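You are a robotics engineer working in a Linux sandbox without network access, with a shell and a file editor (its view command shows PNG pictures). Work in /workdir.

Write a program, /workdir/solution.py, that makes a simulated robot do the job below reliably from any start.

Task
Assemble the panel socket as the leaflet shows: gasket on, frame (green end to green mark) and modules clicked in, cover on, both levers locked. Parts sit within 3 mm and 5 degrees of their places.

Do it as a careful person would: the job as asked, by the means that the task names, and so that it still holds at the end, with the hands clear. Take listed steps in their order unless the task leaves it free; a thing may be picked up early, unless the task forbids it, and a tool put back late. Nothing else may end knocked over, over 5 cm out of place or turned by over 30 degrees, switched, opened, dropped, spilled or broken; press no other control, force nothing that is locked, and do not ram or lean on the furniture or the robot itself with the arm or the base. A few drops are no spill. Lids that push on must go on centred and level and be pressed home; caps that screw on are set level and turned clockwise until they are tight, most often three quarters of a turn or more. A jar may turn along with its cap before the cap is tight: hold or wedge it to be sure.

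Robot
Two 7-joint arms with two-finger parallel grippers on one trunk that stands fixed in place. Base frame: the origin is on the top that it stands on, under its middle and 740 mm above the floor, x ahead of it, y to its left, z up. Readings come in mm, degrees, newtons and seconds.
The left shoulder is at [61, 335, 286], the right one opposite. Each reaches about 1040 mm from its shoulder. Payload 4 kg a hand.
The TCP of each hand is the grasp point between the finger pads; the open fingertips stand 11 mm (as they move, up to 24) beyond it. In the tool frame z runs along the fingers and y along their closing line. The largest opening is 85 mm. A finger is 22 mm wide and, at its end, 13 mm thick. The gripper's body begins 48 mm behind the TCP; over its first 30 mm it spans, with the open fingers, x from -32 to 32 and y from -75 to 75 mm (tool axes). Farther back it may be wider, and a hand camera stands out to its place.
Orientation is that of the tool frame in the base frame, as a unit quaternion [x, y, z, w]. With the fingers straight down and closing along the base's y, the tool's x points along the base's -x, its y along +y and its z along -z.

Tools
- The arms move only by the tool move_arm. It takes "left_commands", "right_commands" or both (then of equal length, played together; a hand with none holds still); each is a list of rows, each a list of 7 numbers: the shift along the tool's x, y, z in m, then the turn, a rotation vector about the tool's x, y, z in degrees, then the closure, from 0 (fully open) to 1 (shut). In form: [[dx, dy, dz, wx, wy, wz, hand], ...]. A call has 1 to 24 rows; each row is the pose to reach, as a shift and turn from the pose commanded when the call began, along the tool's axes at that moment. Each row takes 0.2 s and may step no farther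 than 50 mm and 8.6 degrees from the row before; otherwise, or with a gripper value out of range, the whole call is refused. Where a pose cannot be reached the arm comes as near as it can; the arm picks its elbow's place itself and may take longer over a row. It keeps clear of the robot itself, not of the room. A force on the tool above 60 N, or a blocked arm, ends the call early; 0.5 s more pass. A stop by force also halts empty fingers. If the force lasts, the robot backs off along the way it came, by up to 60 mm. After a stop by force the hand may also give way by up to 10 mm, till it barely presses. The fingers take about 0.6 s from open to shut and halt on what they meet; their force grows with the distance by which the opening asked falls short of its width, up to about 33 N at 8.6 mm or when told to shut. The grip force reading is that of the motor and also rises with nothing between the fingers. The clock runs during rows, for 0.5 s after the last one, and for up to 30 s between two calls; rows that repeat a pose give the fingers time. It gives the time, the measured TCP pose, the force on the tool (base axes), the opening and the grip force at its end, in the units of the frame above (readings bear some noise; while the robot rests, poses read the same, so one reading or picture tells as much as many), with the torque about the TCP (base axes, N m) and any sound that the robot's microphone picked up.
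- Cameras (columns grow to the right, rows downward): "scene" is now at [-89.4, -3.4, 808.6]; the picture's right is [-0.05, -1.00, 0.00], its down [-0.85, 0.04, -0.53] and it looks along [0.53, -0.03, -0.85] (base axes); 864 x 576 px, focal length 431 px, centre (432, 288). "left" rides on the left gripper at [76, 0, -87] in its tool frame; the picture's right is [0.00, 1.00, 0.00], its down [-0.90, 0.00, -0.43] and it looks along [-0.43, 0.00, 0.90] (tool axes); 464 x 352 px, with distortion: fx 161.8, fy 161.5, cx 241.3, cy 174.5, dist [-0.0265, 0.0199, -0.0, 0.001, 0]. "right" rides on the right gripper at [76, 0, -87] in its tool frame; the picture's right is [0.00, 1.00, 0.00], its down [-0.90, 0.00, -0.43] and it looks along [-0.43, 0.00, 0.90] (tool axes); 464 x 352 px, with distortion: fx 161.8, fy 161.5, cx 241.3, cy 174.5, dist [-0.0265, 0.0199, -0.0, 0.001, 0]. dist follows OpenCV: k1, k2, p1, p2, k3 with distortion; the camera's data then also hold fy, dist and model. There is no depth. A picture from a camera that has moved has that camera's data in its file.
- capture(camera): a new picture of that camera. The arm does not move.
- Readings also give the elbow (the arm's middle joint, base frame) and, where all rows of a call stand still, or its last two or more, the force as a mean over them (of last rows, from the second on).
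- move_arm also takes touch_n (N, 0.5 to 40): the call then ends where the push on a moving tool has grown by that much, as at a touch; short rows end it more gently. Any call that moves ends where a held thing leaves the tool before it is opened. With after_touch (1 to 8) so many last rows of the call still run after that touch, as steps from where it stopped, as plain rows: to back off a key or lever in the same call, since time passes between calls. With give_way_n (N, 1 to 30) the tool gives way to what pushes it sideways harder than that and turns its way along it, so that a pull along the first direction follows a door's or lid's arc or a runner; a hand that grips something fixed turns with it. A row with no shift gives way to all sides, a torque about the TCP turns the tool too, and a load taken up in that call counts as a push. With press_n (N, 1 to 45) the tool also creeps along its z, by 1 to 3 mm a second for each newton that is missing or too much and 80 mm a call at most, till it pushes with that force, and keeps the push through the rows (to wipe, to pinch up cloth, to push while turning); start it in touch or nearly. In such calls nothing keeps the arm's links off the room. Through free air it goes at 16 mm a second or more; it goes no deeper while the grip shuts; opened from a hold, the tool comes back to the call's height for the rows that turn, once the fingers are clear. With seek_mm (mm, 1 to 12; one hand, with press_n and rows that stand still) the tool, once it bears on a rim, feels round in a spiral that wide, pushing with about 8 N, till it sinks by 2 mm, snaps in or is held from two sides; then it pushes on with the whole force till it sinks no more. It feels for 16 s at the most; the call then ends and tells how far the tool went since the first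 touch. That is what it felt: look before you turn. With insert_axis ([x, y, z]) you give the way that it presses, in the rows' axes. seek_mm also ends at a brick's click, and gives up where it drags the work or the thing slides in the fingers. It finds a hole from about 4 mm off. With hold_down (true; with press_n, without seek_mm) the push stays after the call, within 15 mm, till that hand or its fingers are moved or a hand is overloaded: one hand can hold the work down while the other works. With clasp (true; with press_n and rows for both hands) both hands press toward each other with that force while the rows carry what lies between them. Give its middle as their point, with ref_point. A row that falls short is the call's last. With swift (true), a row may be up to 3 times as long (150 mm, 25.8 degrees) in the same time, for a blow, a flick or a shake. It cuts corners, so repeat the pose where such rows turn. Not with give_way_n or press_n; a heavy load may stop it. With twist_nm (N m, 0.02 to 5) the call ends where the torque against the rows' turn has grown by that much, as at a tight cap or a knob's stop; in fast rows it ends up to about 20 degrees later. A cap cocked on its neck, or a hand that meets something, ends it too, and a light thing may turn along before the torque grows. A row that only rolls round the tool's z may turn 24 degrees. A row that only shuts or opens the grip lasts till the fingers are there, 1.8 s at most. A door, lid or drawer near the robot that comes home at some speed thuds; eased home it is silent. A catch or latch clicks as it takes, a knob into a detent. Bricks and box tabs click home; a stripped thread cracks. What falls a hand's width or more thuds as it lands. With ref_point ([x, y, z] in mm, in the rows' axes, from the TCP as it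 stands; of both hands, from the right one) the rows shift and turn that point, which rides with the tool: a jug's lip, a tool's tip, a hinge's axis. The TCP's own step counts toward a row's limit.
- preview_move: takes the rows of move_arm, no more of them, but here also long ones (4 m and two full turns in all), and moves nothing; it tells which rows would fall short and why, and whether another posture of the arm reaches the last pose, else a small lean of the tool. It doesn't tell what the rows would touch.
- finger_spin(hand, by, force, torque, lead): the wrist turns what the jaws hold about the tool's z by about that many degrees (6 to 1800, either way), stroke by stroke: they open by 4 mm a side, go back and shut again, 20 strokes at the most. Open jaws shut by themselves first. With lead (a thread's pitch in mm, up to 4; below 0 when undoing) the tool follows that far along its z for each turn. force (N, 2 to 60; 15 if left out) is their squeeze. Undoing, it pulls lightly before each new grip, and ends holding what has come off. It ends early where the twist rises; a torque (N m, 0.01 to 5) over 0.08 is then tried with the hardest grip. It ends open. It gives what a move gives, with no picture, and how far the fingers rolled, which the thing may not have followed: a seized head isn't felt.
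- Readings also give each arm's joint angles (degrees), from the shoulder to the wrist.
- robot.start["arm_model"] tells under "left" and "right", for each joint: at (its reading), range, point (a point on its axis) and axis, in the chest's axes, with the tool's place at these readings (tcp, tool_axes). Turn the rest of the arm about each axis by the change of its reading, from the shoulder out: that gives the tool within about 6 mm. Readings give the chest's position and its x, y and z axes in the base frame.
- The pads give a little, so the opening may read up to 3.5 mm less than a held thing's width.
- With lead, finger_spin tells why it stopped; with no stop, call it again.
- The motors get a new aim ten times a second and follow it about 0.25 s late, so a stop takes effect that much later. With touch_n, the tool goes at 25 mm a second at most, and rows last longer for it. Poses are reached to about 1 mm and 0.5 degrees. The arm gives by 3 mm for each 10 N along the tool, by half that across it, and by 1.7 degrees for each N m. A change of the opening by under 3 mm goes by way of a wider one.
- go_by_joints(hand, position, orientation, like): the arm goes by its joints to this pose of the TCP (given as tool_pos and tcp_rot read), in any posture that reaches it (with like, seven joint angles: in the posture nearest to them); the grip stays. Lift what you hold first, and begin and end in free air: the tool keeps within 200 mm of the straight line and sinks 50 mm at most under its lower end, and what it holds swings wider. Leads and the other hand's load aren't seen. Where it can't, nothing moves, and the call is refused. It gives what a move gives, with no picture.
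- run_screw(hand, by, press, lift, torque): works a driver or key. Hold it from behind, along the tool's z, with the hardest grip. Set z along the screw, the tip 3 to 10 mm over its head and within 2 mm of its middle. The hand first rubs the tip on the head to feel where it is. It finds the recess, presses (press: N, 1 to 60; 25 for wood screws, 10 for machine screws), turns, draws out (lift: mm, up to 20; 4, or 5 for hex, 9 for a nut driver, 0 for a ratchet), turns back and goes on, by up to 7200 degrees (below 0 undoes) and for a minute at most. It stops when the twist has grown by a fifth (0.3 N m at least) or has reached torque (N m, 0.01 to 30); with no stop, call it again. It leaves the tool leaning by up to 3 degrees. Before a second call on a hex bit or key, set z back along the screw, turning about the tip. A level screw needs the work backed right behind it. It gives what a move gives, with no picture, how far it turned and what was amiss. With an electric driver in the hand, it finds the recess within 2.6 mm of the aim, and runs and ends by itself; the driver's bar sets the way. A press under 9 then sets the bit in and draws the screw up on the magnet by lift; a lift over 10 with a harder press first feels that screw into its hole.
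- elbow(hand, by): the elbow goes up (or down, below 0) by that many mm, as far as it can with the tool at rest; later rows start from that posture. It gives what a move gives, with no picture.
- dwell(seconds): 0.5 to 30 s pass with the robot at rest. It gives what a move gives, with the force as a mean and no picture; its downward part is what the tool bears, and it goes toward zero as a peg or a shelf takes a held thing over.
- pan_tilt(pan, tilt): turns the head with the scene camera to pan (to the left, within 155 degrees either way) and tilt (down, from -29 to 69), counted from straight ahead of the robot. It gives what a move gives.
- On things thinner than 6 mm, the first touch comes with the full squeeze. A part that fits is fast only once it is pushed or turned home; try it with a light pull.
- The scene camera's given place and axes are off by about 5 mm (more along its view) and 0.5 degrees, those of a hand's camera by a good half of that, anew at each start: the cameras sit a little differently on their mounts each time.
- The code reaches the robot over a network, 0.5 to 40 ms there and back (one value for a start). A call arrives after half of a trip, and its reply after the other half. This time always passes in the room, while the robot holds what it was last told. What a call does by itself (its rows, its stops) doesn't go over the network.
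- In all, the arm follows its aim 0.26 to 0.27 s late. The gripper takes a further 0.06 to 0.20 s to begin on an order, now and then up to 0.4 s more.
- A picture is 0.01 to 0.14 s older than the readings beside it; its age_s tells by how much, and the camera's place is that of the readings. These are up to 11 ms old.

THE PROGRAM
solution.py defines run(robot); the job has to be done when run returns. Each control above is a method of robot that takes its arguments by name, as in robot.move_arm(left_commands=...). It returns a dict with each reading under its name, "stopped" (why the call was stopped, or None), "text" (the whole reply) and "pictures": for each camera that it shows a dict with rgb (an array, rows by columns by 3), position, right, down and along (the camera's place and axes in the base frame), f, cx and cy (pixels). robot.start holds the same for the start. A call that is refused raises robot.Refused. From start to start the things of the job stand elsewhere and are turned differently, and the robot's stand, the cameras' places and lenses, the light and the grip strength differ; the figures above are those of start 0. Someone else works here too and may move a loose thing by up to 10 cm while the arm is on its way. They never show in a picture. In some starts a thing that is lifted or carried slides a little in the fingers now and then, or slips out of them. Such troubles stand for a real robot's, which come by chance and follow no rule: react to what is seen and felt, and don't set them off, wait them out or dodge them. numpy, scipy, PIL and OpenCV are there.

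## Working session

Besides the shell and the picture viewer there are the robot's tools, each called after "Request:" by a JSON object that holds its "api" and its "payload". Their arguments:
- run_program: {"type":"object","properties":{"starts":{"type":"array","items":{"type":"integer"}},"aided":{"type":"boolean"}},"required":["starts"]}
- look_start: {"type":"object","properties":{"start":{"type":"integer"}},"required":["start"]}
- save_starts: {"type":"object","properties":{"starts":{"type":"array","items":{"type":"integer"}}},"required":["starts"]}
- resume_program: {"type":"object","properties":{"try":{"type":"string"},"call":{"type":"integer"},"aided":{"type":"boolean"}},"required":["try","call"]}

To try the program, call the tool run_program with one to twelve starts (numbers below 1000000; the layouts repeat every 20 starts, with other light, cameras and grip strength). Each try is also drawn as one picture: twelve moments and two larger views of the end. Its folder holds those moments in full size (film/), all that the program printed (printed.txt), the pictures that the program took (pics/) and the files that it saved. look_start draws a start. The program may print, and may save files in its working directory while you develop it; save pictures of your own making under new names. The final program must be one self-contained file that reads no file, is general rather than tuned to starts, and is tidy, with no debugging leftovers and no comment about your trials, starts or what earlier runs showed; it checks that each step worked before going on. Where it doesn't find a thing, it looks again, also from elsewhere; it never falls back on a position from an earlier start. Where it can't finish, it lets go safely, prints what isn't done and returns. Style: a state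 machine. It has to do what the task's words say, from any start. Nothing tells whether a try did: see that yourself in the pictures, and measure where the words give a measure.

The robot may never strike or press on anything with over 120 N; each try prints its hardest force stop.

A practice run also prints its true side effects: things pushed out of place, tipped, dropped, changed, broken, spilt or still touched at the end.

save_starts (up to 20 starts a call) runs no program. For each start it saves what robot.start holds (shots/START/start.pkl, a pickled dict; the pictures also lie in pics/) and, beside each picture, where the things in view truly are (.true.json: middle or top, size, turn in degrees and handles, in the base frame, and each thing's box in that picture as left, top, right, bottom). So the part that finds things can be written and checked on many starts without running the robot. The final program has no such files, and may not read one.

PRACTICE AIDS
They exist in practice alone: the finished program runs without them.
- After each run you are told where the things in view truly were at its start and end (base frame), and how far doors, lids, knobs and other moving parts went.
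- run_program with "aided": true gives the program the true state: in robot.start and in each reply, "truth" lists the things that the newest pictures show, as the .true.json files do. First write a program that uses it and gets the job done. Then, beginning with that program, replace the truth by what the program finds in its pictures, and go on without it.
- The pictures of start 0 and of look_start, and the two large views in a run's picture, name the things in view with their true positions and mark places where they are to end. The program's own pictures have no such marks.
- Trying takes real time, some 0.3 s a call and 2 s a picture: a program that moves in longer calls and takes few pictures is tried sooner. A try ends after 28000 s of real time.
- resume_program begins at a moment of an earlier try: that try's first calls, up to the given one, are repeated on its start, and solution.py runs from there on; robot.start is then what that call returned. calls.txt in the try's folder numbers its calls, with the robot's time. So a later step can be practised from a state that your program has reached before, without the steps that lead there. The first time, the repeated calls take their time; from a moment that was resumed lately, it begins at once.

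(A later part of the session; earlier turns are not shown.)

View /workdir/dev/v.png

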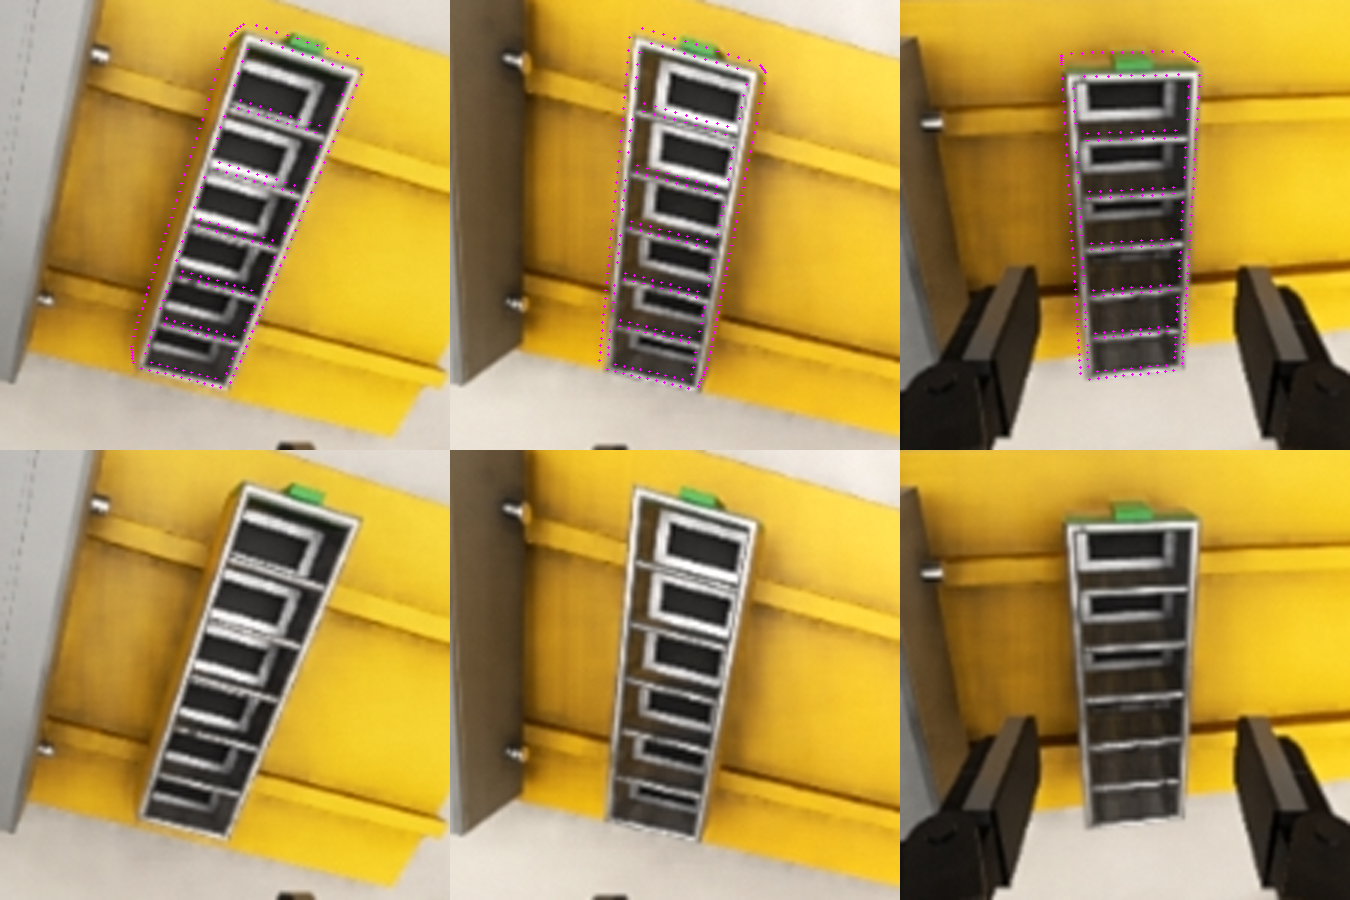

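```bash
cd /workdir; ls; ls src dev runs; wc -l src/*.py; cat src/0_header.py src/a_geometry.py src/b_shapes.py
```

```text
__pycache__
dev
pics
runs
shots
solution.py
src
start0
dev:
ba.py
both.sh
build.sh
c1.py
dbg.py
e1.py
e2.py
e3.py
e4.py
hook.py
lg.py
lib0.py
m2.py
meas.py
ov.py
ov0.png
ov1.png
ov2.png
ov3.png
ov4.png
p1.py
sheet.py
show.py
t1.py
t10.py
t2.py
t3.py
t4.py
t5.py
t6.py
t7.py
t8.py
t9.py
tab.py
table.py
truth.py
v.png
v2.png
v3.png
x1.py
x2.py
x3.py
x4.py
x5.py

runs:
002_start1
003_start0
004_start0
005_start0
006_start0
007_start1
008_start1
009_start1
010_start1
011_start1
012_start1
013_start1
014_start0
014_start3
015_start0
015_start3
016_start10
016_start13
016_start14
016_start15
016_start16
016_start2
016_start4
016_start5
016_start7
016_start8
017_start1
018_start1

src:
0_header.py
a_geometry.py
b_shapes.py
c_vision.py
d_finding.py
e_arm.py
f_cell.py
g_planning.py
h_assembly.py
    6 src/0_header.py
  130 src/a_geometry.py
  170 src/b_shapes.py
  245 src/c_vision.py
  282 src/d_finding.py
  150 src/e_arm.py
  110 src/f_cell.py
  201 src/g_planning.py
  449 src/h_assembly.py
 1743 total
"""Assembles the panel socket: gasket, frame, six modules, cover, both levers.

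The hand cameras find each thing by fitting its known shape to the pictures. For each part a grasp is
planned that is clear of its neighbours both where it lies and where it goes; a part that has no such
grasp is first set down on a free spot. The class Assembly at the end is the state machine.
"""
import itertools
from dataclasses import dataclass
from enum import Enum, auto
from functools import cached_property

import cv2
import numpy as np
from scipy.spatial.transform import Rotation

# ======================================================================== geometry
# Poses are 4x4 matrices; lengths are in mm and angles in degrees.

X, Y, Z = np.eye(3)


def shift(*offset):
    pose = np.eye(4)
    pose[:3, 3] = offset[0] if len(offset) == 1 else offset
    return pose


def pose_of(position, rotation):
    pose = shift(position)
    pose[:3, :3] = rotation.as_matrix()
    return pose


def turn(rotvec):
    pose = np.eye(4)
    pose[:3, :3] = cv2.Rodrigues(np.radians(np.asarray(rotvec, float)))[0]
    return pose


def turn_about(point, rotvec):
    return shift(point) @ turn(rotvec) @ shift(-np.asarray(point, float))


def flat(x, y, z, yaw):
    return shift(x, y, z) @ turn(yaw * Z)


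def inverse(pose):
    result = np.eye(4)
    result[:3, :3] = pose[:3, :3].T
    result[:3, 3] = -pose[:3, 3] @ pose[:3, :3]
    return result


def apply(pose, points):
    return np.asarray(points, float) @ pose[:3, :3].T + pose[:3, 3]


def rotvec_between(start, end):
    """The turn from one pose to another, about the base's axes."""
    return Rotation.from_matrix(end[:3, :3] @ start[:3, :3].T).as_rotvec(degrees=True)


def angle_between(start, end):
    return float(np.linalg.norm(rotvec_between(start, end)))


def distance(start, end):
    return float(np.linalg.norm(end[:3, 3] - start[:3, 3]))


def blend(start, end, share):
    pose = turn(share * rotvec_between(start, end)) @ start
    pose[:3, 3] = (1 - share) * start[:3, 3] + share * end[:3, 3]
    return pose


def at_height(pose, height):
    return shift(0, 0, height - pose[2, 3]) @ pose


def yaw_of(pose):
    return float(np.degrees(np.arctan2(pose[1, 0], pose[0, 0])))


def tilt_of(pose):
    return float(np.degrees(np.arccos(np.clip(pose[2, 2], -1, 1))))


def unit(vector):
    return vector / (np.linalg.norm(vector, axis=-1, keepdims=True) + 1e-9)


def box(x, y, z):
    """A box as its low and high corner; a single number stands for a span centred on zero."""
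    spans = [(-span / 2, span / 2) if np.isscalar(span) else sorted(span) for span in (x, y, z)]
    return np.array(spans, float).T


def corners(solid):
    return np.array(list(itertools.product(*solid.T)))


@dataclass(eq=False)
class Body:
    """Boxes that stand at a common pose."""
    solids: np.ndarray
    pose: np.ndarray

    def extent(self, axes):
        """The middle and the half length of each box along each of the axes."""
        middle = apply(self.pose, self.solids.mean(axis=1)) @ axes.T
        return middle, (self.solids[:, 1] - self.solids[:, 0]) / 2 @ np.abs(axes @ self.pose[:3, :3]).T

    def lowest(self):
        middle, half = self.extent(Z[None])
        return float((middle - half).min())

    def gap(self, other):
        """The width of the gap between two bodies, by separating axes; below zero where they overlap."""
        mine, theirs = self.pose[:3, :3].T, other.pose[:3, :3].T
        axes = np.vstack([mine, theirs, unit(np.cross(mine[:, None], theirs).reshape(-1, 3) + 1e-4 * Z)])
        (middle, half), (other_middle, other_half) = self.extent(axes), other.extent(axes)
        return float((np.abs(middle[:, None] - other_middle) - half[:, None] - other_half).max(axis=2).min())

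    def hides(self, points, eye, margin):
        """Which points the body, grown by the margin, hides from the eye."""
        back = inverse(self.pose)
        local = apply(back, points)[:, None]
        ray = apply(back, eye) - local
        ray[np.abs(ray) < 1e-6] = 1e-6
        low = (self.solids[:, 0] - margin - local) / ray
        high = (self.solids[:, 1] + margin - local) / ray
        enter, leave = np.minimum(low, high).max(axis=2), np.maximum(low, high).min(axis=2)
        return ((enter < leave) & (leave > 0) & (enter < 1)).any(axis=1)


# ======================================================================== shapes
# Each shape has its origin under its middle, with z up.

class Shape:
    """What a thing looks like: solid boxes, and points on the edges that show in a picture."""

    def __init__(self, solids, spacing):
        self.solids = np.array(solids)
        self.spacing = spacing
        low, high = self.solids[:, 0].min(axis=0), self.solids[:, 1].max(axis=0)
        self.middle, self.span, self.size = (low + high) / 2, high - low, max(high - low)
        self.point, self.along, self.inward = (np.zeros((0, 3)) for _ in range(3))
        self.faces = np.zeros((0, 2, 3))
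        self.contrast = np.zeros(0)
        self.outline_only = np.zeros(0, bool)
        self.swatch = np.zeros((0, 3))
        self.swatch_face = np.zeros((0, 3))

    def add_swatches(self, xs, ys, zs, face=Z):
        """Points of a face at which the thing's colour shows."""
        points = np.array(list(itertools.product(xs, ys, zs)), float)
        self.swatch = np.vstack([self.swatch, points])
        self.swatch_face = np.vstack([self.swatch_face, [face] * len(points)])
        return self

    def add_edge(self, start, end, faces, inward, contrast=0, outline_only=False):
        """contrast is 1 where the inward side is the brighter one, -1 where it is darker, else 0."""
        start, end = np.array(start, float), np.array(end, float)
        count = max(1, round(np.linalg.norm(end - start) / self.spacing) - 1)
        shares = np.arange(1, count + 1)[:, None] / (count + 1)
        self.point = np.vstack([self.point, start + shares * (end - start)])
        self.along = np.vstack([self.along, [unit(end - start)] * count])
        self.inward = np.vstack([self.inward, [inward] * count])
        self.faces = np.vstack([self.faces, [faces] * count])
        self.contrast = np.append(self.contrast, [contrast] * count)
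        self.outline_only = np.append(self.outline_only, [outline_only] * count)

    def add_box(self, solid, hollow=False, **style):
        """The edges of a box, or the two rims of an upright opening."""
        for axis, (a, b) in itertools.product(range(3), itertools.product((0, 1), repeat=2)):
            if hollow and axis == 2:
                continue
            i, j = [k for k in range(3) if k != axis]
            ends = solid.copy()
            ends[:, i], ends[:, j] = solid[a, i], solid[b, j]
            faces = np.array([np.eye(3)[i] * (2 * a - 1) * (-1 if hollow else 1), np.eye(3)[j] * (2 * b - 1)])
            self.add_edge(*ends, faces, -faces.sum(axis=0), **style)
        return self

    def add_rectangle(self, x, y, z, contrast=0, pose=np.eye(4)):
        """A mark on a face, or the mouth of a pocket."""
        (x0, y0, _), (x1, y1, _) = box(x, y, 0)
        ring = apply(pose, [(x0, y0, z), (x1, y0, z), (x1, y1, z), (x0, y1, z)])
        for start, end in zip(ring, np.roll(ring, -1, axis=0)):
            up = pose[:3, 2]
            self.add_edge(start, end, [up, up], np.cross(up, unit(end - start)), contrast)
        return self


SLOT_X = (np.arange(6) - 2.5) * 17.5
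MARK_Y, MARK_Z = -45.8, 12.8
SHOULDER_Z, COLLAR_Z = 62.0, 75.0
PIVOT_X, PIVOT_Z = 40.0, 52.0
LEVER_WIDTH, LEVER_SWING = 61.0, 45.0
MODULE_SIZE = np.array([15.0, 30.0, 34.0])
HOLE_PITCH = 4.9
FRAME_HEIGHT = 22.0


def socket_shape():
    solids = [box(150, 120, (0, 11)), box(134, 62, (0, 36)), box(124, 52, (0, SHOULDER_Z))]
    for end in (-1, 1):
        solids += [box((end * 55.2, end * 58), 44, (0, COLLAR_Z - 2)),
                   box(116, (end * 18.8, end * 22), (0, COLLAR_Z - 2)),
                   box((end * 77, end * 89), 60, (43, 55))]
        for side in (-1, 1):
            solids += [box((end * 33, end * 89), (side * 26, side * 30.5), (43, 62)),
                       box((end * 58, end * 78), (side * 26, side * 33), (55, 79))]
    shape = Shape(solids, 2.5)
    shape.add_rectangle(149.1, 119.2, 10.7, contrast=-1)
    shape.add_rectangle(109.8, 37.0, 73.2, contrast=-1)
    for x in SLOT_X:
        shape.add_rectangle((x - 7.2, x + 7.2), (MARK_Y - 7.1, MARK_Y + 7.1), MARK_Z, contrast=1)
    return shape.add_swatches(np.linspace(-65, 65, 7), (-56, 42, 53), [11])


def gasket_shape():
    solids = [box((end * 58.4, end * 62), 52, (0, 5)) for end in (-1, 1)]
    solids += [box(124, (side * 22.4, side * 26), (0, 5)) for side in (-1, 1)]
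    shape = Shape(solids, 3)
    shape.add_box(box(124, 52, (0, 5)), contrast=-1, outline_only=True)
    shape.add_box(box(116.8, 44.8, (0, 5)), hollow=True, contrast=-1, outline_only=True)
    shape.add_swatches(np.linspace(-50, 50, 6), (-24.2, 24.2), [4])
    return shape.add_swatches((-60.2, 60.2), (-14, 0, 14), [4])


def frame_shape():
    body = box(108.6, 36.6, (0, FRAME_HEIGHT))
    shape = Shape([body], 3).add_box(body, outline_only=True)
    for x in SLOT_X:
        shape.add_rectangle((x - 7.7, x + 7.7), 31, FRAME_HEIGHT - 0.3, contrast=-1)
    return shape.add_swatches(SLOT_X, (-9, 0, 9), [FRAME_HEIGHT])


def block_shape(x, y, z, spacing, inset, ribs=0):
    solid = box(x, y, (0, z))
    shape = Shape([solid] + [box(x - 25, y - 25, (z, z + ribs))] * (ribs > 0), spacing).add_box(solid)
    for axis, side in itertools.product(range(3), (0, 1)):
        spans = list(np.linspace(solid[0] + inset, solid[1] - inset, 3).T)
        spans[axis] = [solid[side, axis]]
        shape.add_swatches(*spans, face=np.eye(3)[axis] * (2 * side - 1))
    return shape


def signal_module_shape():
    """White on a white table, it shows best by the holes in its top."""
    shape = block_shape(*MODULE_SIZE, 2, 2.2)
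    for x, y in itertools.product((-3, 3), HOLE_PITCH * np.arange(-2, 3)):
        shape.add_rectangle((x - 1.1, x + 1.1), (y - 1.1, y + 1.1), MODULE_SIZE[2], contrast=-1)
    return shape


def board_shape():
    shape = Shape([box(144, 230, (0, 4)), box((-40, -32), 230, (0, 14)), box((32, 40), 230, (0, 14))], 6)
    return shape.add_rectangle(144, 230, 3).add_swatches((-60, -20, 20, 60), np.linspace(-103, 103, 6), [4])


def leaflet_shape():
    """In the frame of its leaning face, from the middle of its lower edge."""
    shape = Shape([box(424, (-2, 299), (-60, 0)), box(424, (0, 190), (-170, 0))], 8).add_rectangle(420, (0, 297), 0)
    return shape.add_swatches(np.linspace(-185, 185, 8), np.linspace(25, 275, 6), [0])


def lever_shape():
    """The lever's bar, in the socket's frame while the lever is open."""
    bar = box((77.5, 87.5), 56, (44, 54))
    return Shape([bar], 2).add_box(bar, outline_only=True).add_swatches([82.5], np.linspace(-22, 22, 7), [52])


ROBOT = Body(np.array([box(100, 100, (0, 100)), box((-130, 110), 70, (100, 170)), box((-150, 30), 90, (100, 700)),
                       box((10, 110), (280, 380), (0, 340)), box((10, 110), (-280, -380), (0, 340))]), np.eye(4))
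LEVER = lever_shape()
LEAFLET = leaflet_shape()
BOARD = board_shape()
STAND = block_shape(140, 130, 6, 6, 10, ribs=6)
SOCKET = socket_shape()
GASKET = gasket_shape()
FRAME = frame_shape()
COVER = block_shape(124, 52, 38.2, 3, 7)
MODULE = block_shape(*MODULE_SIZE, 2, 2.2)
SIGNAL_MODULE = signal_module_shape()


def fingertip_reach(width):
    """How far the fingertips stand beyond the TCP at this opening."""
    return float(np.sqrt(57.5 ** 2 - (width / 2 - 5.7) ** 2) - 33.2)


def gripper_solids(width):
    """The hand in the tool frame; the two fingertips come first."""
    tip, pad = fingertip_reach(width), width / 2
    layers = [(22, 0, 13, tip - 38, tip), (27, 5, 21, tip - 45, tip - 24), (30, 2, 32, tip - 60, tip - 39)]
    solids = [box(x, (side * (pad + inner), side * (pad + outer)), (back, front))
              for x, inner, outer, back, front in layers for side in (-1, 1)]
    solids += [box(40, (side * max(pad - 12, 0), side * (pad + 32)), (-90, tip - 50)) for side in (-1, 1)]
    solids += [box(40, 136, (-90, -50)), box(76, 90, (-140, -64)),
               box((38, 98), 36, (-125, -70)), box((0, 88), 100, (-180, -130)), box(90, 90, (-350, -140))]
    return np.array(solids)
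```

```bash
cd /workdir; cat src/c_vision.py src/d_finding.py
```

```text
# ======================================================================== pictures

NOMINAL_MOUNT = shift(76.3, 0, -86.4) @ turn(-25.54 * Y) @ turn(90 * Z)

COLOURS = {  # ranges of hue, saturation and brightness
    "orange": ((12, 34), (0.45, 1), (0.55, 2)),
    "yellow": ((44, 64), (0.45, 1), (0.6, 2)),
    "green": ((95, 155), (0.35, 1), (0.2, 2)),
    "blue": ((200, 222), (0.42, 1), (0.78, 2)),
    "navy": ((210, 235), (0.35, 1), (0.25, 0.72)),
    "purple": ((252, 290), (0.28, 1), (0.45, 2)),
    "white": ((0, 360), (0, 0.16), (0.9, 2)),
    "grey": ((0, 360), (0, 0.14), (0.62, 0.9)),
    "slate": ((0, 360), (0, 0.2), (0.38, 0.64)),
    "black": ((0, 360), (0, 1), (0, 0.5)),
}


def ramp(values, low, high):
    return np.clip((values - low) / (high - low), 0, 1)


def band(values, low, high, fade):
    return ramp(values, low - fade, low) * ramp(-values, -high - fade, -high)


class View:
    """A picture with its camera. A hand camera's pose follows from the tool's pose and its mount."""

    def __init__(self, picture, arm=None):
        self.rgb = picture["rgb"].astype(np.float32)
        self.focal = np.array([picture["f"], picture.get("fy", picture["f"])])
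        self.centre = np.array([picture["cx"], picture["cy"]])
        self.lens = picture.get("dist", np.zeros(5))
        self.maps = {}
        self.arm = arm
        if arm:
            self.tool = arm.pose
            self.hand = Body(gripper_solids(arm.width)[:10], self.tool)
        else:
            self.hand = None
            self.placed = shift(picture["position"])
            axes = np.column_stack([picture["right"], picture["down"], picture["along"]])
            self.placed[:3, :3] = Rotation.from_matrix(axes).as_matrix()

    @property
    def camera(self):
        return self.tool @ self.arm.mount if self.arm else self.placed

    def project(self, points):
        """Pixel coordinates (column, row); what lies outside the lens's field lands far off the picture."""
        local = apply(inverse(self.camera), points)
        depth = np.maximum(local[..., 2], 1.0)
        x, y = np.clip(local[..., 0] / depth, -3, 3), np.clip(local[..., 1] / depth, -3, 3)
        k1, k2, p1, p2, k3 = self.lens
        r2 = np.minimum(x * x + y * y, 4.0)
        scale = np.where(local[..., 2] > 1, 1 + r2 * (k1 + r2 * (k2 + r2 * k3)), 1e3)
        bent = np.stack([x * scale + 2 * p1 * x * y + p2 * (r2 + 2 * x * x),
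                         y * scale + p1 * (r2 + 2 * y * y) + 2 * p2 * x * y], axis=-1)
        return bent * self.focal + self.centre - 0.5

    def inside(self, pixels, border=3):
        limit = np.array(self.rgb.shape[1::-1]) - 1 - border
        return ((pixels > border) & (pixels < limit)).all(axis=-1)

    def shows(self, points, others):
        """Which points lie in the picture with neither the hand nor another thing in front."""
        eye = self.camera[:3, 3]
        shown = self.inside(self.project(points))
        for body in [*others, *([self.hand] if self.hand else [])]:
            shown &= ~body.hides(points, eye, 0.8)
        return shown

    @cached_property
    def open(self):
        """1 where the picture shows the room, 0 on the hand and at the border."""
        mask = np.zeros(self.rgb.shape[:2], np.float32)
        mask[2:-2, 2:-2] = 1
        for solid in self.hand.solids if self.hand else []:
            outline = np.clip(self.project(apply(self.tool, corners(solid))), -999, 999)
            cv2.fillConvexPoly(mask, cv2.convexHull(outline.astype(np.int32)), 0)
        return cv2.erode(mask, np.ones((5, 5)))

    @cached_property
    def tones(self):
        """Hue, saturation and brightness, with the table counted as white."""
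        pixels = self.rgb[::3, ::3][self.open[::3, ::3] > 0]
        pale = pixels[np.ptp(pixels, axis=1) < 0.25 * pixels.max(axis=1)]
        table = np.median(pale[pale.sum(axis=1) >= np.percentile(pale.sum(axis=1), 40)], axis=0)
        smooth = cv2.GaussianBlur(self.rgb, (0, 0), 0.7)
        hue, saturation, brightness = cv2.split(cv2.cvtColor(smooth / table, cv2.COLOR_RGB2HSV))
        glare = 0.13 * ramp(table.min(), 236, 252) * (smooth.max(axis=2) < 252)
        return hue, saturation, brightness * (1 - glare)

    @cached_property
    def grain(self):
        """The strength (up to 1) and the doubled angle of the edge at each pixel, as a vector."""
        smooth = cv2.GaussianBlur(self.rgb, (0, 0), 0.7)
        dx, dy = cv2.Sobel(smooth, -1, 1, 0) / 8, cv2.Sobel(smooth, -1, 0, 1) / 8
        energy = (dx * dx + dy * dy).mean(axis=2)
        level = energy + 0.3 * cv2.dilate(energy, np.ones((5, 5))) + 5
        return np.dstack([(dx * dx - dy * dy).mean(axis=2), 2 * (dx * dy).mean(axis=2)]) / level[..., None]

    @cached_property
    def busy(self):
        """How much edges of several directions meet round each pixel, from 0 to 1."""
        strength = cv2.GaussianBlur(np.linalg.norm(self.grain, axis=2), (0, 0), 6)
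        mixed = strength - np.linalg.norm(cv2.GaussianBlur(self.grain, (0, 0), 6), axis=2)
        return ramp(mixed, 0.02, 0.25)

    def edge_map(self, blur):
        if blur not in self.maps:
            self.maps[blur] = cv2.GaussianBlur(self.grain, (0, 0), blur) * np.hypot(1, blur * 0.8)
        return self.maps[blur]

    def paint(self, colour):
        """How much each pixel is of the named colour, from 0 to 1."""
        if colour not in self.maps:
            hue, saturation, brightness = self.tones
            if colour == "print":
                share = ramp(cv2.GaussianBlur(np.linalg.norm(self.grain, axis=2), (0, 0), 4), 0.1, 0.3)
            elif colour == "barred":
                share = ramp(cv2.GaussianBlur(self.paint("black"), (0, 0), 3), 0.1, 0.35) * self.paint("print")
            else:
                hues, saturations, brightnesses = COLOURS[colour]
                share = band(hue, *hues, 8) * band(saturation, *saturations, 0.1) * band(brightness, *brightnesses, 0.1)
            self.maps[colour] = share.astype(np.float32)
        return self.maps[colour]

    def edges_of(self, shape, pose, others):
        """The edge points that show: their indices, places, pixels and inward normals in the picture."""
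        eye = self.camera[:3, 3]
        facing = np.einsum("nfk,nk->nf", shape.faces, unit(apply(inverse(pose), eye) - shape.point))
        outline = (facing.max(axis=1) > 0.03) & (facing.min(axis=1) < 0.03)
        crease = (facing.min(axis=1) > 0.12) & ~shape.outline_only
        index = np.flatnonzero(outline | crease)
        points = apply(pose, shape.point[index])
        keep = self.shows(points, others) & ~Body(shape.solids, pose).hides(points, eye, -0.6)
        index, points = index[keep], points[keep]
        pixels = self.project(points)
        run = self.project(points + shape.along[index] @ pose[:3, :3].T) - pixels
        normals = unit(run[:, ::-1] * [1, -1])
        inward = self.project(points + shape.inward[index] @ pose[:3, :3].T) - pixels
        normals *= np.where((inward * normals).sum(axis=1) < 0, -1, 1)[:, None]
        return index, points, pixels, normals

    def find_edges(self, pixels, normals, contrast, reach):
        """For each pixel, the offset along its normal of the likeliest edge nearby, and that edge's strength."""
        steps = np.arange(-reach - 1, reach + 1.01, 0.25)
        lines = pixels[:, None] + steps[:, None] * normals[:, None]
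        sideways = normals[:, None, ::-1] * [1, -1]
        profile = np.mean([sample(self.rgb, lines + k * sideways) for k in (-1, 0, 1)], axis=0)
        change = profile[:, 6:] - profile[:, :-6]
        steps = steps[3:-3]
        slope = np.linalg.norm(change, axis=2)
        peak = (slope[:, 1:-1] >= slope[:, :-2]) & (slope[:, 1:-1] > slope[:, 2:])
        peak &= change[:, 1:-1].sum(axis=2) * contrast[:, None] >= 0
        strength = np.where(peak, slope[:, 1:-1], 0)
        best = np.argmax(np.sqrt(strength) * np.exp(-(steps[1:-1] / reach) ** 2), axis=1)
        rows = np.arange(len(best))
        before, top, after = (slope[rows, best + k] for k in range(3))
        between = np.clip(0.5 * (before - after) / (before - 2 * top + after - 1e-6), -1, 1)
        return steps[best + 1] + 0.25 * between, strength[rows, best]

    def slopes(self, points, normals):
        """How many pixels each point moves along its normal for a millimetre along each base axis."""
        pixels = self.project(points)
        return np.column_stack([((self.project(points + 0.1 * axis) - pixels) * normals).sum(axis=1) * 10
                                for axis in (X, Y, Z)])


def sample(image, pixels):
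    """Bilinear values of an image at a 2D array of pixel coordinates."""
    return cv2.remap(image, pixels.astype(np.float32), None, cv2.INTER_LINEAR, borderMode=cv2.BORDER_REPLICATE)


# ======================================================================== fitting shapes to pictures

FREE = np.array([20, 20, 20, 20, 20, 20.0])
LEVEL = np.array([20, 20, 0.05, 0.02, 0.02, 20])
MOUNT_SPREAD = np.array([3, 3, 5, 0.4, 0.4, 0.4])


@dataclass
class Fit:
    pose: np.ndarray
    support: float
    enclosure: float


def fit_shape(shape, pose, views, spread=FREE, others=(), reaches=(4, 3, 2, 2, 1.5), prior=None, axes=np.eye(3),
              calibrate=None):
    """Moves the shape till its edges lie on those in the pictures.

    spread is how far (mm, degrees, in the given axes) it is expected to be from the prior pose. With
    calibrate, that arm's camera mount is fitted as well. support is the share of edge points that were
    met, and enclosure tells whether these lie on several sides of the shape.
    """
    prior = pose if prior is None else prior
    stiffness = np.zeros((12, 12))
    stiffness[:3, :3] = stiffness[3:6, 3:6] = axes.T
    stiffness[:6] /= spread[:, None]
    stiffness[6:, 6:] = np.diag(1 / MOUNT_SPREAD)
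    for reach in reaches:
        middle = apply(pose, shape.middle)
        rows, offsets, strengths, sides = [], [], [], []
        for view in views:
            index, points, pixels, normals = view.edges_of(shape, pose, others)
            if len(index) == 0:
                continue
            offset, strength = view.find_edges(pixels, normals, shape.contrast[index], reach)
            slopes = view.slopes(points, normals)
            row = np.zeros((len(index), 12))
            row[:, :3], row[:, 3:6] = slopes, np.radians(np.cross(points - middle, slopes))
            if calibrate and view.arm is calibrate:
                camera = view.camera
                row[:, 6:9] = -slopes @ camera[:3, :3]
                row[:, 9:] = -np.radians(np.cross(points - camera[:3, 3], slopes)) @ camera[:3, :3]
            rows.append(row)
            offsets.append(offset)
            strengths.append(strength)
            sides.append(unit(slopes * [1, 1, 0]))
        if not rows:
            return Fit(pose, 0.0, 0.0)
        rows, offsets = np.vstack(rows), np.concatenate(offsets)
        trust = np.clip((np.concatenate(strengths) - 4) / 12, 0, 1)
        drift = np.zeros(12)
        drift[:6] = [*(middle - apply(prior, shape.middle)), *rotvec_between(prior, pose)]
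        if calibrate:
            moved = inverse(NOMINAL_MOUNT) @ calibrate.mount
            drift[6:] = [*moved[:3, 3], *rotvec_between(np.eye(4), moved)]
        step = np.zeros(12)
        for scale in (reach / 2, reach / 3, reach / 4, reach / 4):
            weights = 0.5 * trust / (1 + ((offsets - rows @ step) / scale) ** 2)
            step = np.linalg.solve(rows.T @ (weights[:, None] * rows) + stiffness.T @ stiffness,
                                   rows.T @ (weights * offsets) - stiffness.T @ stiffness @ drift)
        pose = shift(step[:3]) @ turn_about(middle, step[3:6]) @ pose
        if calibrate:
            calibrate.mount = calibrate.mount @ shift(step[6:9]) @ turn(step[9:])
    met = trust * np.exp(-((offsets - rows @ step) / 0.9) ** 2)
    level = [axis for axis in pose[:3, :3].T if abs(axis[2]) < abs(pose[2, :3]).max()]
    on_side = np.maximum(np.vstack(sides) @ np.transpose([*level, *np.negative(level)]) - 0.4, 0)
    by_side = np.sort(met @ on_side / (on_side.sum(axis=0) + 1))
    return Fit(pose, float(met.mean()), float(min(1, by_side[1] / 0.45)))


# ======================================================================== finding things

@dataclass(eq=False)
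class Kind:
    """A sort of thing: how it looks, and how it may rest."""
    name: str
    shape: Shape
    colour: str
    grid: float  # the step of the search for it
    rests: tuple = (np.eye(4),)  # its poses on the table
    floors: tuple = ()  # the heights at which it may stand level, if it is a loose part
    rolls: tuple = (0,)  # how it may lean on something else
    repeat: tuple = ()  # the shift after which its pattern looks nearly the same
    grip_span: float = 0.27  # how far off its middle it may be gripped, as a share of its length
    full_turn: float = 180.0

    @property
    def is_module(self):
        return self.shape in (MODULE, SIGNAL_MODULE)

    def turns(self):
        return np.arange(0, self.full_turn, min(180 * self.grid / self.shape.size, 22.5))


@dataclass(eq=False)
class Thing:
    kind: Kind
    pose: np.ndarray
    rating: float = 1.0
    fitted: bool = False

    @property
    def body(self):
        return Body(self.kind.shape.solids, self.pose)

    @property
    def middle(self):
        return apply(self.pose, self.kind.shape.middle)


def best_of(things):
    return max(things, key=lambda thing: thing.rating)


def resting(shape, rotvec=(0, 0, 0), height=0.0):
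    """The shape turned about its middle and set down at that height over the origin."""
    pose = turn(rotvec) @ shift(-shape.middle)
    return shift(0, 0, height - Body(shape.solids, pose).lowest()) @ pose


def levelled(shape, pose, floor=0.0):
    """The pose, tipped about the shape's middle onto its lowest face and set down at that height."""
    up = max([*pose[:3, :3].T, *-pose[:3, :3].T], key=lambda axis: axis[2])
    pose = turn_about(apply(pose, shape.middle), unit(np.cross(up, Z)) * np.degrees(np.arccos(min(up[2], 1)))) @ pose
    return shift(0, 0, floor - Body(shape.solids, pose).lowest()) @ pose


def rate(kind, poses, views, others, blur):
    """For each pose, how well the pictures show the kind's colour and how well its edges, from 0 to 1."""
    shape, turns, origins = kind.shape, poses[:, :3, :3], poses[:, :3, 3]
    pick = slice(None, None, len(shape.point) // 64 + 1)
    upward = np.maximum(turns[:, 2] @ shape.swatch_face.T - 0.3, 0)
    used = upward.any(axis=0)
    swatches, points, ahead = (local @ turns.transpose(0, 2, 1) + origins[:, None] for local in
                               (shape.swatch[used], shape.point[pick], (shape.point + shape.along)[pick]))
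    tops = (swatches * upward[:, used, None]).sum(axis=1) / (upward.sum(axis=1)[:, None] + 1e-9)
    sums = np.zeros((4, len(poses)))
    for view in views:
        seen = view.shows(tops, others)
        if not seen.any():
            continue
        eye = np.einsum("hji,hj->hi", turns[seen], view.camera[:3, 3] - origins[seen])
        sight = unit(eye - shape.middle)
        worth = (200 / np.linalg.norm(eye, axis=1)[:, None]) ** 2
        pixels = view.project(swatches[seen])
        weight = worth * sample(view.open, pixels) * upward[seen][:, used]
        weight *= np.maximum(sight @ shape.swatch_face[used].T, 0)
        sums[:2, seen] += (weight * sample(view.paint(kind.colour), pixels)).sum(axis=1), weight.sum(axis=1)
        facing = [eye @ face.T > (face * shape.point[pick]).sum(axis=1) for face in shape.faces[pick].transpose(1, 0, 2)]
        pixels = view.project(points[seen])
        run = view.project(ahead[seen]) - pixels
        dx, dy = run[..., 0], run[..., 1]
        length = np.hypot(dx, dy) + 1e-6
        grain = sample(view.edge_map(blur), pixels)
        answer = (grain[..., 0] * (dy * dy - dx * dx) - grain[..., 1] * 2 * dx * dy) / length ** 2
        shown = (facing[0] ^ facing[1]) + 0.5 * (facing[0] & facing[1] & ~shape.outline_only[pick])
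        weight = worth * sample(view.open, pixels) * shown * length / length.max(axis=1, keepdims=True)
        sums[2:, seen] += (weight * answer).sum(axis=1), weight.sum(axis=1)
    return sums[0] / (sums[1] + 1e-6), np.maximum(sums[2] / (sums[3] + 1), 0)


def likelihood(kind, poses, views, others, blur):
    colour, edges = rate(kind, poses, views, others, blur)
    lowest = (poses[:, 2, :3] @ corners(kind.shape.solids[0]).T).min(axis=1) + poses[:, 2, 3]
    return colour * (edges + 0.1) * (ramp(lowest, -10, -2) if kind.floors else 1)


def blobs(kind, rest, views, others, middle, radius, count):
    """The places where the kind's colour shows best in its form, with edges round it, at the height of its top."""
    cell, shape = 3.0, kind.shape
    span = np.arange(-radius - shape.size / 2, radius + shape.size / 2, cell)
    swatches = apply(rest, shape.swatch[shape.swatch_face @ rest[2, :3] > 0.7])
    rim = apply(rest, shape.point[(shape.faces @ rest[2, :3]).max(axis=1) > 0.7])
    rim = rim[::len(rim) // 24 + 1]
    grid = np.dstack(np.meshgrid(span + middle[0], span + middle[1], swatches[:, 2].mean()))
    sums = np.zeros((4, len(span), len(span)), np.float32)
    for view in views:
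        pixels = view.project(grid)
        weight = sample(view.open, pixels) * (200 / np.linalg.norm(grid - view.camera[:3, 3], axis=2)) ** 2
        share = sample(view.paint(kind.colour), pixels)
        hit = weight * share > 0.02
        weight[hit] *= view.shows(grid[hit], others)
        busy = sample(view.busy, pixels) if kind.is_module else 1
        sharp = sample(np.linalg.norm(view.edge_map(2.5), axis=2), pixels)
        sums += weight * share * busy, weight * sharp, weight * share, weight
    reach = int(shape.size / cell) + 5
    inner, edges, outer = (np.pad(cv2.GaussianBlur(total / (sums[3] + 0.02), (0, 0), 1.2), reach) for total in sums[:3])

    def match(image, points, yaw):
        shifts = np.round(apply(turn(yaw * Z), points)[:, :2] / cell).astype(int) + reach
        return sum(image[y:y + len(span), x:x + len(span)] for x, y in shifts) / len(shifts)

    promise = np.max([match(inner, swatches, yaw) * (0.3 + match(edges, rim, yaw))
                      * (1 - 0.6 * match(outer, rim + 15 * unit(rim * [1, 1, 0]), yaw) if shape is MODULE else 1)
                      for yaw in kind.turns()], axis=0)
    around = np.ones((int(shape.size / 4 / cell) * 2 + 3,) * 2)
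    peaks = (promise >= cv2.dilate(promise, around)) & (promise > 0.03) & (np.hypot(span, span[:, None]) <= radius)
    return grid[peaks][np.argsort(-promise[peaks])[:count]] * [1, 1, 0]


def first_guesses(kind, views, others, middle, radius, count):
    """Round each blob, the likeliest poses on a coarse grid of places and turns; the best ones first."""
    steps = [shift(x * kind.grid, y * kind.grid, 0) for x in range(-2, 3) for y in range(-2, 3) if abs(x * y) < 4]
    guesses = []
    for rest in kind.rests:
        pattern = np.array([step @ turn(yaw * Z) for step in steps for yaw in kind.turns()])
        for place in blobs(kind, rest, views, others, middle, radius, 2 * count):
            scores = likelihood(kind, shift(place) @ pattern @ rest, views, others, 2.5)
            best = shift(place) @ pattern[np.argmax(scores)]
            for roll in kind.rolls:
                rolled = resting(kind.shape, roll * X, rest[2, 3]) if roll else rest
                poses = best @ np.array(steps) @ rolled
                scores = likelihood(kind, poses, views, others, 2.5)
                guesses.append((scores.max(), poses[np.argmax(scores)]))
    guesses.sort(key=lambda guess: -guess[0])
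    return [pose for score, pose in guesses[:count] if score > max(0.05, 0.4 * guesses[0][0])]


def close_in(kind, pose, views, others, spread):
    """Draws poses round the given one, again and again round the best of them."""
    random = np.random.default_rng(0)
    middle = apply(pose, kind.shape.middle)
    mean, cover = np.zeros(6), np.diag(spread ** 2)
    for blur in (2.5, 2.5, 2.5, 1.5, 1.5, 1.5, 0.8, 0.8):
        draws = random.multivariate_normal(mean, cover, 120, method="cholesky")
        poses = np.tile(np.eye(4), (len(draws), 1, 1))
        poses[:, :3, :3] = Rotation.from_rotvec(draws[:, 3:], degrees=True).as_matrix() @ pose[:3, :3]
        poses[:, :3, 3] = middle + draws[:, :3] - poses[:, :3, :3] @ kind.shape.middle
        order = np.argsort(-likelihood(kind, poses, views, others, blur))[:14]
        steps = draws[order] - mean
        mean, cover = draws[order].mean(axis=0), 0.25 * cover + 0.75 * steps.T @ steps / len(steps)
    return shift(mean[:3]) @ turn_about(middle, mean[3:]) @ pose


def spill(kind, pose, views, others):
    """How much of the kind's colour shows just outside its outline."""
    shares = []
    for view in views:
        _, _, pixels, normals = view.edges_of(kind.shape, pose, others)
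        outline = cv2.convexHull(view.project(apply(pose, corners(kind.shape.solids[0]))).astype(np.float32))
        beside = [point for point in pixels - 4 * normals if cv2.pointPolygonTest(outline, point, True) < -3]
        shares += list(sample(view.paint(kind.colour), np.array([beside]))[0]) if beside else []
    return float(np.mean(shares)) if shares else 0.0


def fit_thing(kind, pose, views, others, spread, **options):
    """The thing whose edges lie nearest to this pose, rated from 0 to 1."""
    fit = fit_shape(kind.shape, pose, views, spread, others, **{"reaches": (3, 2, 2, 1.5), **options})
    colour = rate(kind, fit.pose[None], views, others, 0.8)[0][0]
    if kind.shape is MODULE:
        colour *= 1 - spill(kind, fit.pose, views, others)
    return Thing(kind, fit.pose, float(colour * fit.support * fit.enclosure))


def best_repeat(thing, views, others, spread, **options):
    """The thing, or a better fit one repeat of its pattern to either side."""
    slides = [shift(side * np.array(thing.kind.repeat)) for side in (-1, 1) if thing.kind.repeat]
    rivals = [fit_thing(thing.kind, thing.pose @ slide, views, others, spread, **options) for slide in slides]
    return best_of([thing, *rivals])


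def refine(kind, pose, views, others):
    """The thing that the pictures show near this pose; unless they show it leaning, it stands level."""
    views = [view for view in views if view.shows(apply(pose, kind.shape.point[::7]), []).any()]
    spread = np.array([kind.grid * 0.7] * 2 + ([5, 6, 6, 6] if kind.floors else [0.05, 0.02, 0.02, 6]))
    thing = fit_thing(kind, close_in(kind, pose, views, others, spread), views, others, spread * 1.5)
    thing = best_repeat(thing, views, others, spread * 1.5)
    if not kind.floors:
        return thing
    propped = any(thing.body.gap(body) < 3 for body in others)
    floor = min(kind.floors, key=lambda floor: abs(floor - thing.body.lowest())) if propped else 0
    pose = levelled(kind.shape, thing.pose, floor)
    if distance(pose, thing.pose) < 12 and angle_between(pose, thing.pose) < 20:
        level = best_repeat(fit_thing(kind, pose, views, others, LEVEL, reaches=(4, 3, 2, 1.5)), views, others, LEVEL)
        if level.rating > (0.9 if propped else 0.6) * thing.rating:
            return level
    return thing


def find(kind, views, others, middle, radius, count=4, guesses=()):
    """What may be things of this kind round a place, the best first."""
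    guesses = [*guesses, *first_guesses(kind, views, others, middle, radius, count)]
    found = []
    for thing in sorted((refine(kind, pose, views, others) for pose in guesses), key=lambda thing: -thing.rating):
        apart = all(np.linalg.norm(thing.middle - other.middle) > 14 and thing.body.gap(other.body) > -4
                    for other in found)
        if apart and all(thing.body.gap(body) > -10 for body in others):
            found.append(thing)
    return found


def find_leaflet(views, socket):
    """The leaflet stands somewhere round the socket and faces it."""
    poses = np.array([socket.pose @ turn(yaw * Z) @ shift(x, y, 0) @ LEAFLET_KIND.rests[0] for yaw in range(0, 360, 6)
                      for x in range(-160, 161, 20) for y in range(140, 341, 20)])
    scores = np.concatenate([likelihood(LEAFLET_KIND, batch, views, [], 2.5) for batch in np.array_split(poses, 10)])
    return best_of(refine(LEAFLET_KIND, pose, views, []) for pose in poses[np.argsort(-scores)[:4]])


def patch_of(thing, points, face, views, others):
    """For each picture that shows it well, the pixels of a patch on one of the thing's faces."""
    points, face = apply(thing.pose, points), thing.pose[:3, :3] @ face
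    return [(view, view.project(points)[None]) for view in views
            if unit(view.camera[:3, 3] - points.mean(axis=0)) @ face > 0.4 and view.shows(points, others).all()]


def holes_on(module, views, others):
    """How spotted the face is that the module's pose takes for its top; None where no picture shows it."""
    points = [(x, y, MODULE_SIZE[2]) for x in np.linspace(-4.5, 4.5, 7) for y in np.linspace(-11.5, 11.5, 17)]
    spots = []
    for view, pixels in patch_of(module, points, Z, views, others):
        colours = sample(view.rgb, pixels)[0]
        plane = np.column_stack([np.array(points)[:, :2], np.ones(len(points))])
        rest = colours - plane @ np.linalg.lstsq(plane, colours, rcond=None)[0]
        spots.append(rest.std(axis=0).max() / colours.mean(axis=0).max())
    return max(spots, default=None)


def green_at(pose, views, others):
    """How green the +x end of a frame at this pose is."""
    points = apply(pose, [(x, y, z) for x in (52, 56) for y in (-3, 0, 3) for z in (14, 18, 22)])
    shares = []
    for view in views:
        pixels = view.project(points)[view.shows(points, others)]
        shares += list(sample(view.paint("green"), pixels[None])[0]) if len(pixels) else []
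    return float(np.mean(shares)) if shares else 0.0


def marked_kind(socket, slot_x, views):
    """The kind of module whose colour the plate shows beside a slot; None where no picture shows it."""
    points = [(slot_x + x, MARK_Y + y, MARK_Z) for x in (-3, 0, 3) for y in (-3, 0, 3)]
    patches = patch_of(socket, points, Z, views, [Body(SOCKET.solids[1:], socket.pose)])
    return max(MODULE_KINDS, key=lambda kind: sum(
        sample(view.paint(kind.colour), pixels).mean() for view, pixels in patches)) if patches else None


SOCKET_KIND = Kind("socket", SOCKET, "navy", 10, full_turn=360)
LEAFLET_KIND = Kind("leaflet", LEAFLET, "print", 20, (shift(0, 0, 4.3) @ turn(60 * X),))
LEVER_KIND = Kind("lever", LEVER, "black", 3)
BOARD_KIND = Kind("board", BOARD, "yellow", 12)
STAND_KIND = Kind("stand", STAND, "slate", 12)
GASKET_KIND = Kind("gasket", GASKET, "black", 6, (shift(0, 0, 9),), floors=(0, 14), grip_span=0.19)
FRAME_KIND = Kind("frame", FRAME, "barred", 6, (shift(0, 0, 4),), floors=(0, 14), rolls=(0, -20, 20),
                  repeat=(17.5, 0, 0), grip_span=0.38)
COVER_KIND = Kind("cover", COVER, "grey", 7, (shift(0, 0, 4),), floors=(0, 14), rolls=(0, -16, 16),
                  grip_span=0.19)
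MODULE_RESTS = (np.eye(4), resting(MODULE, 90 * Y))
MODULE_KINDS = [Kind(colour + " module", MODULE, colour, 5, MODULE_RESTS, floors=(0, 6))
                for colour in ("orange", "yellow", "blue", "purple")]
MODULE_KINDS += [Kind("white module", SIGNAL_MODULE, "white", 5, MODULE_RESTS, floors=(0, 6), repeat=(0, HOLE_PITCH, 0))]
```

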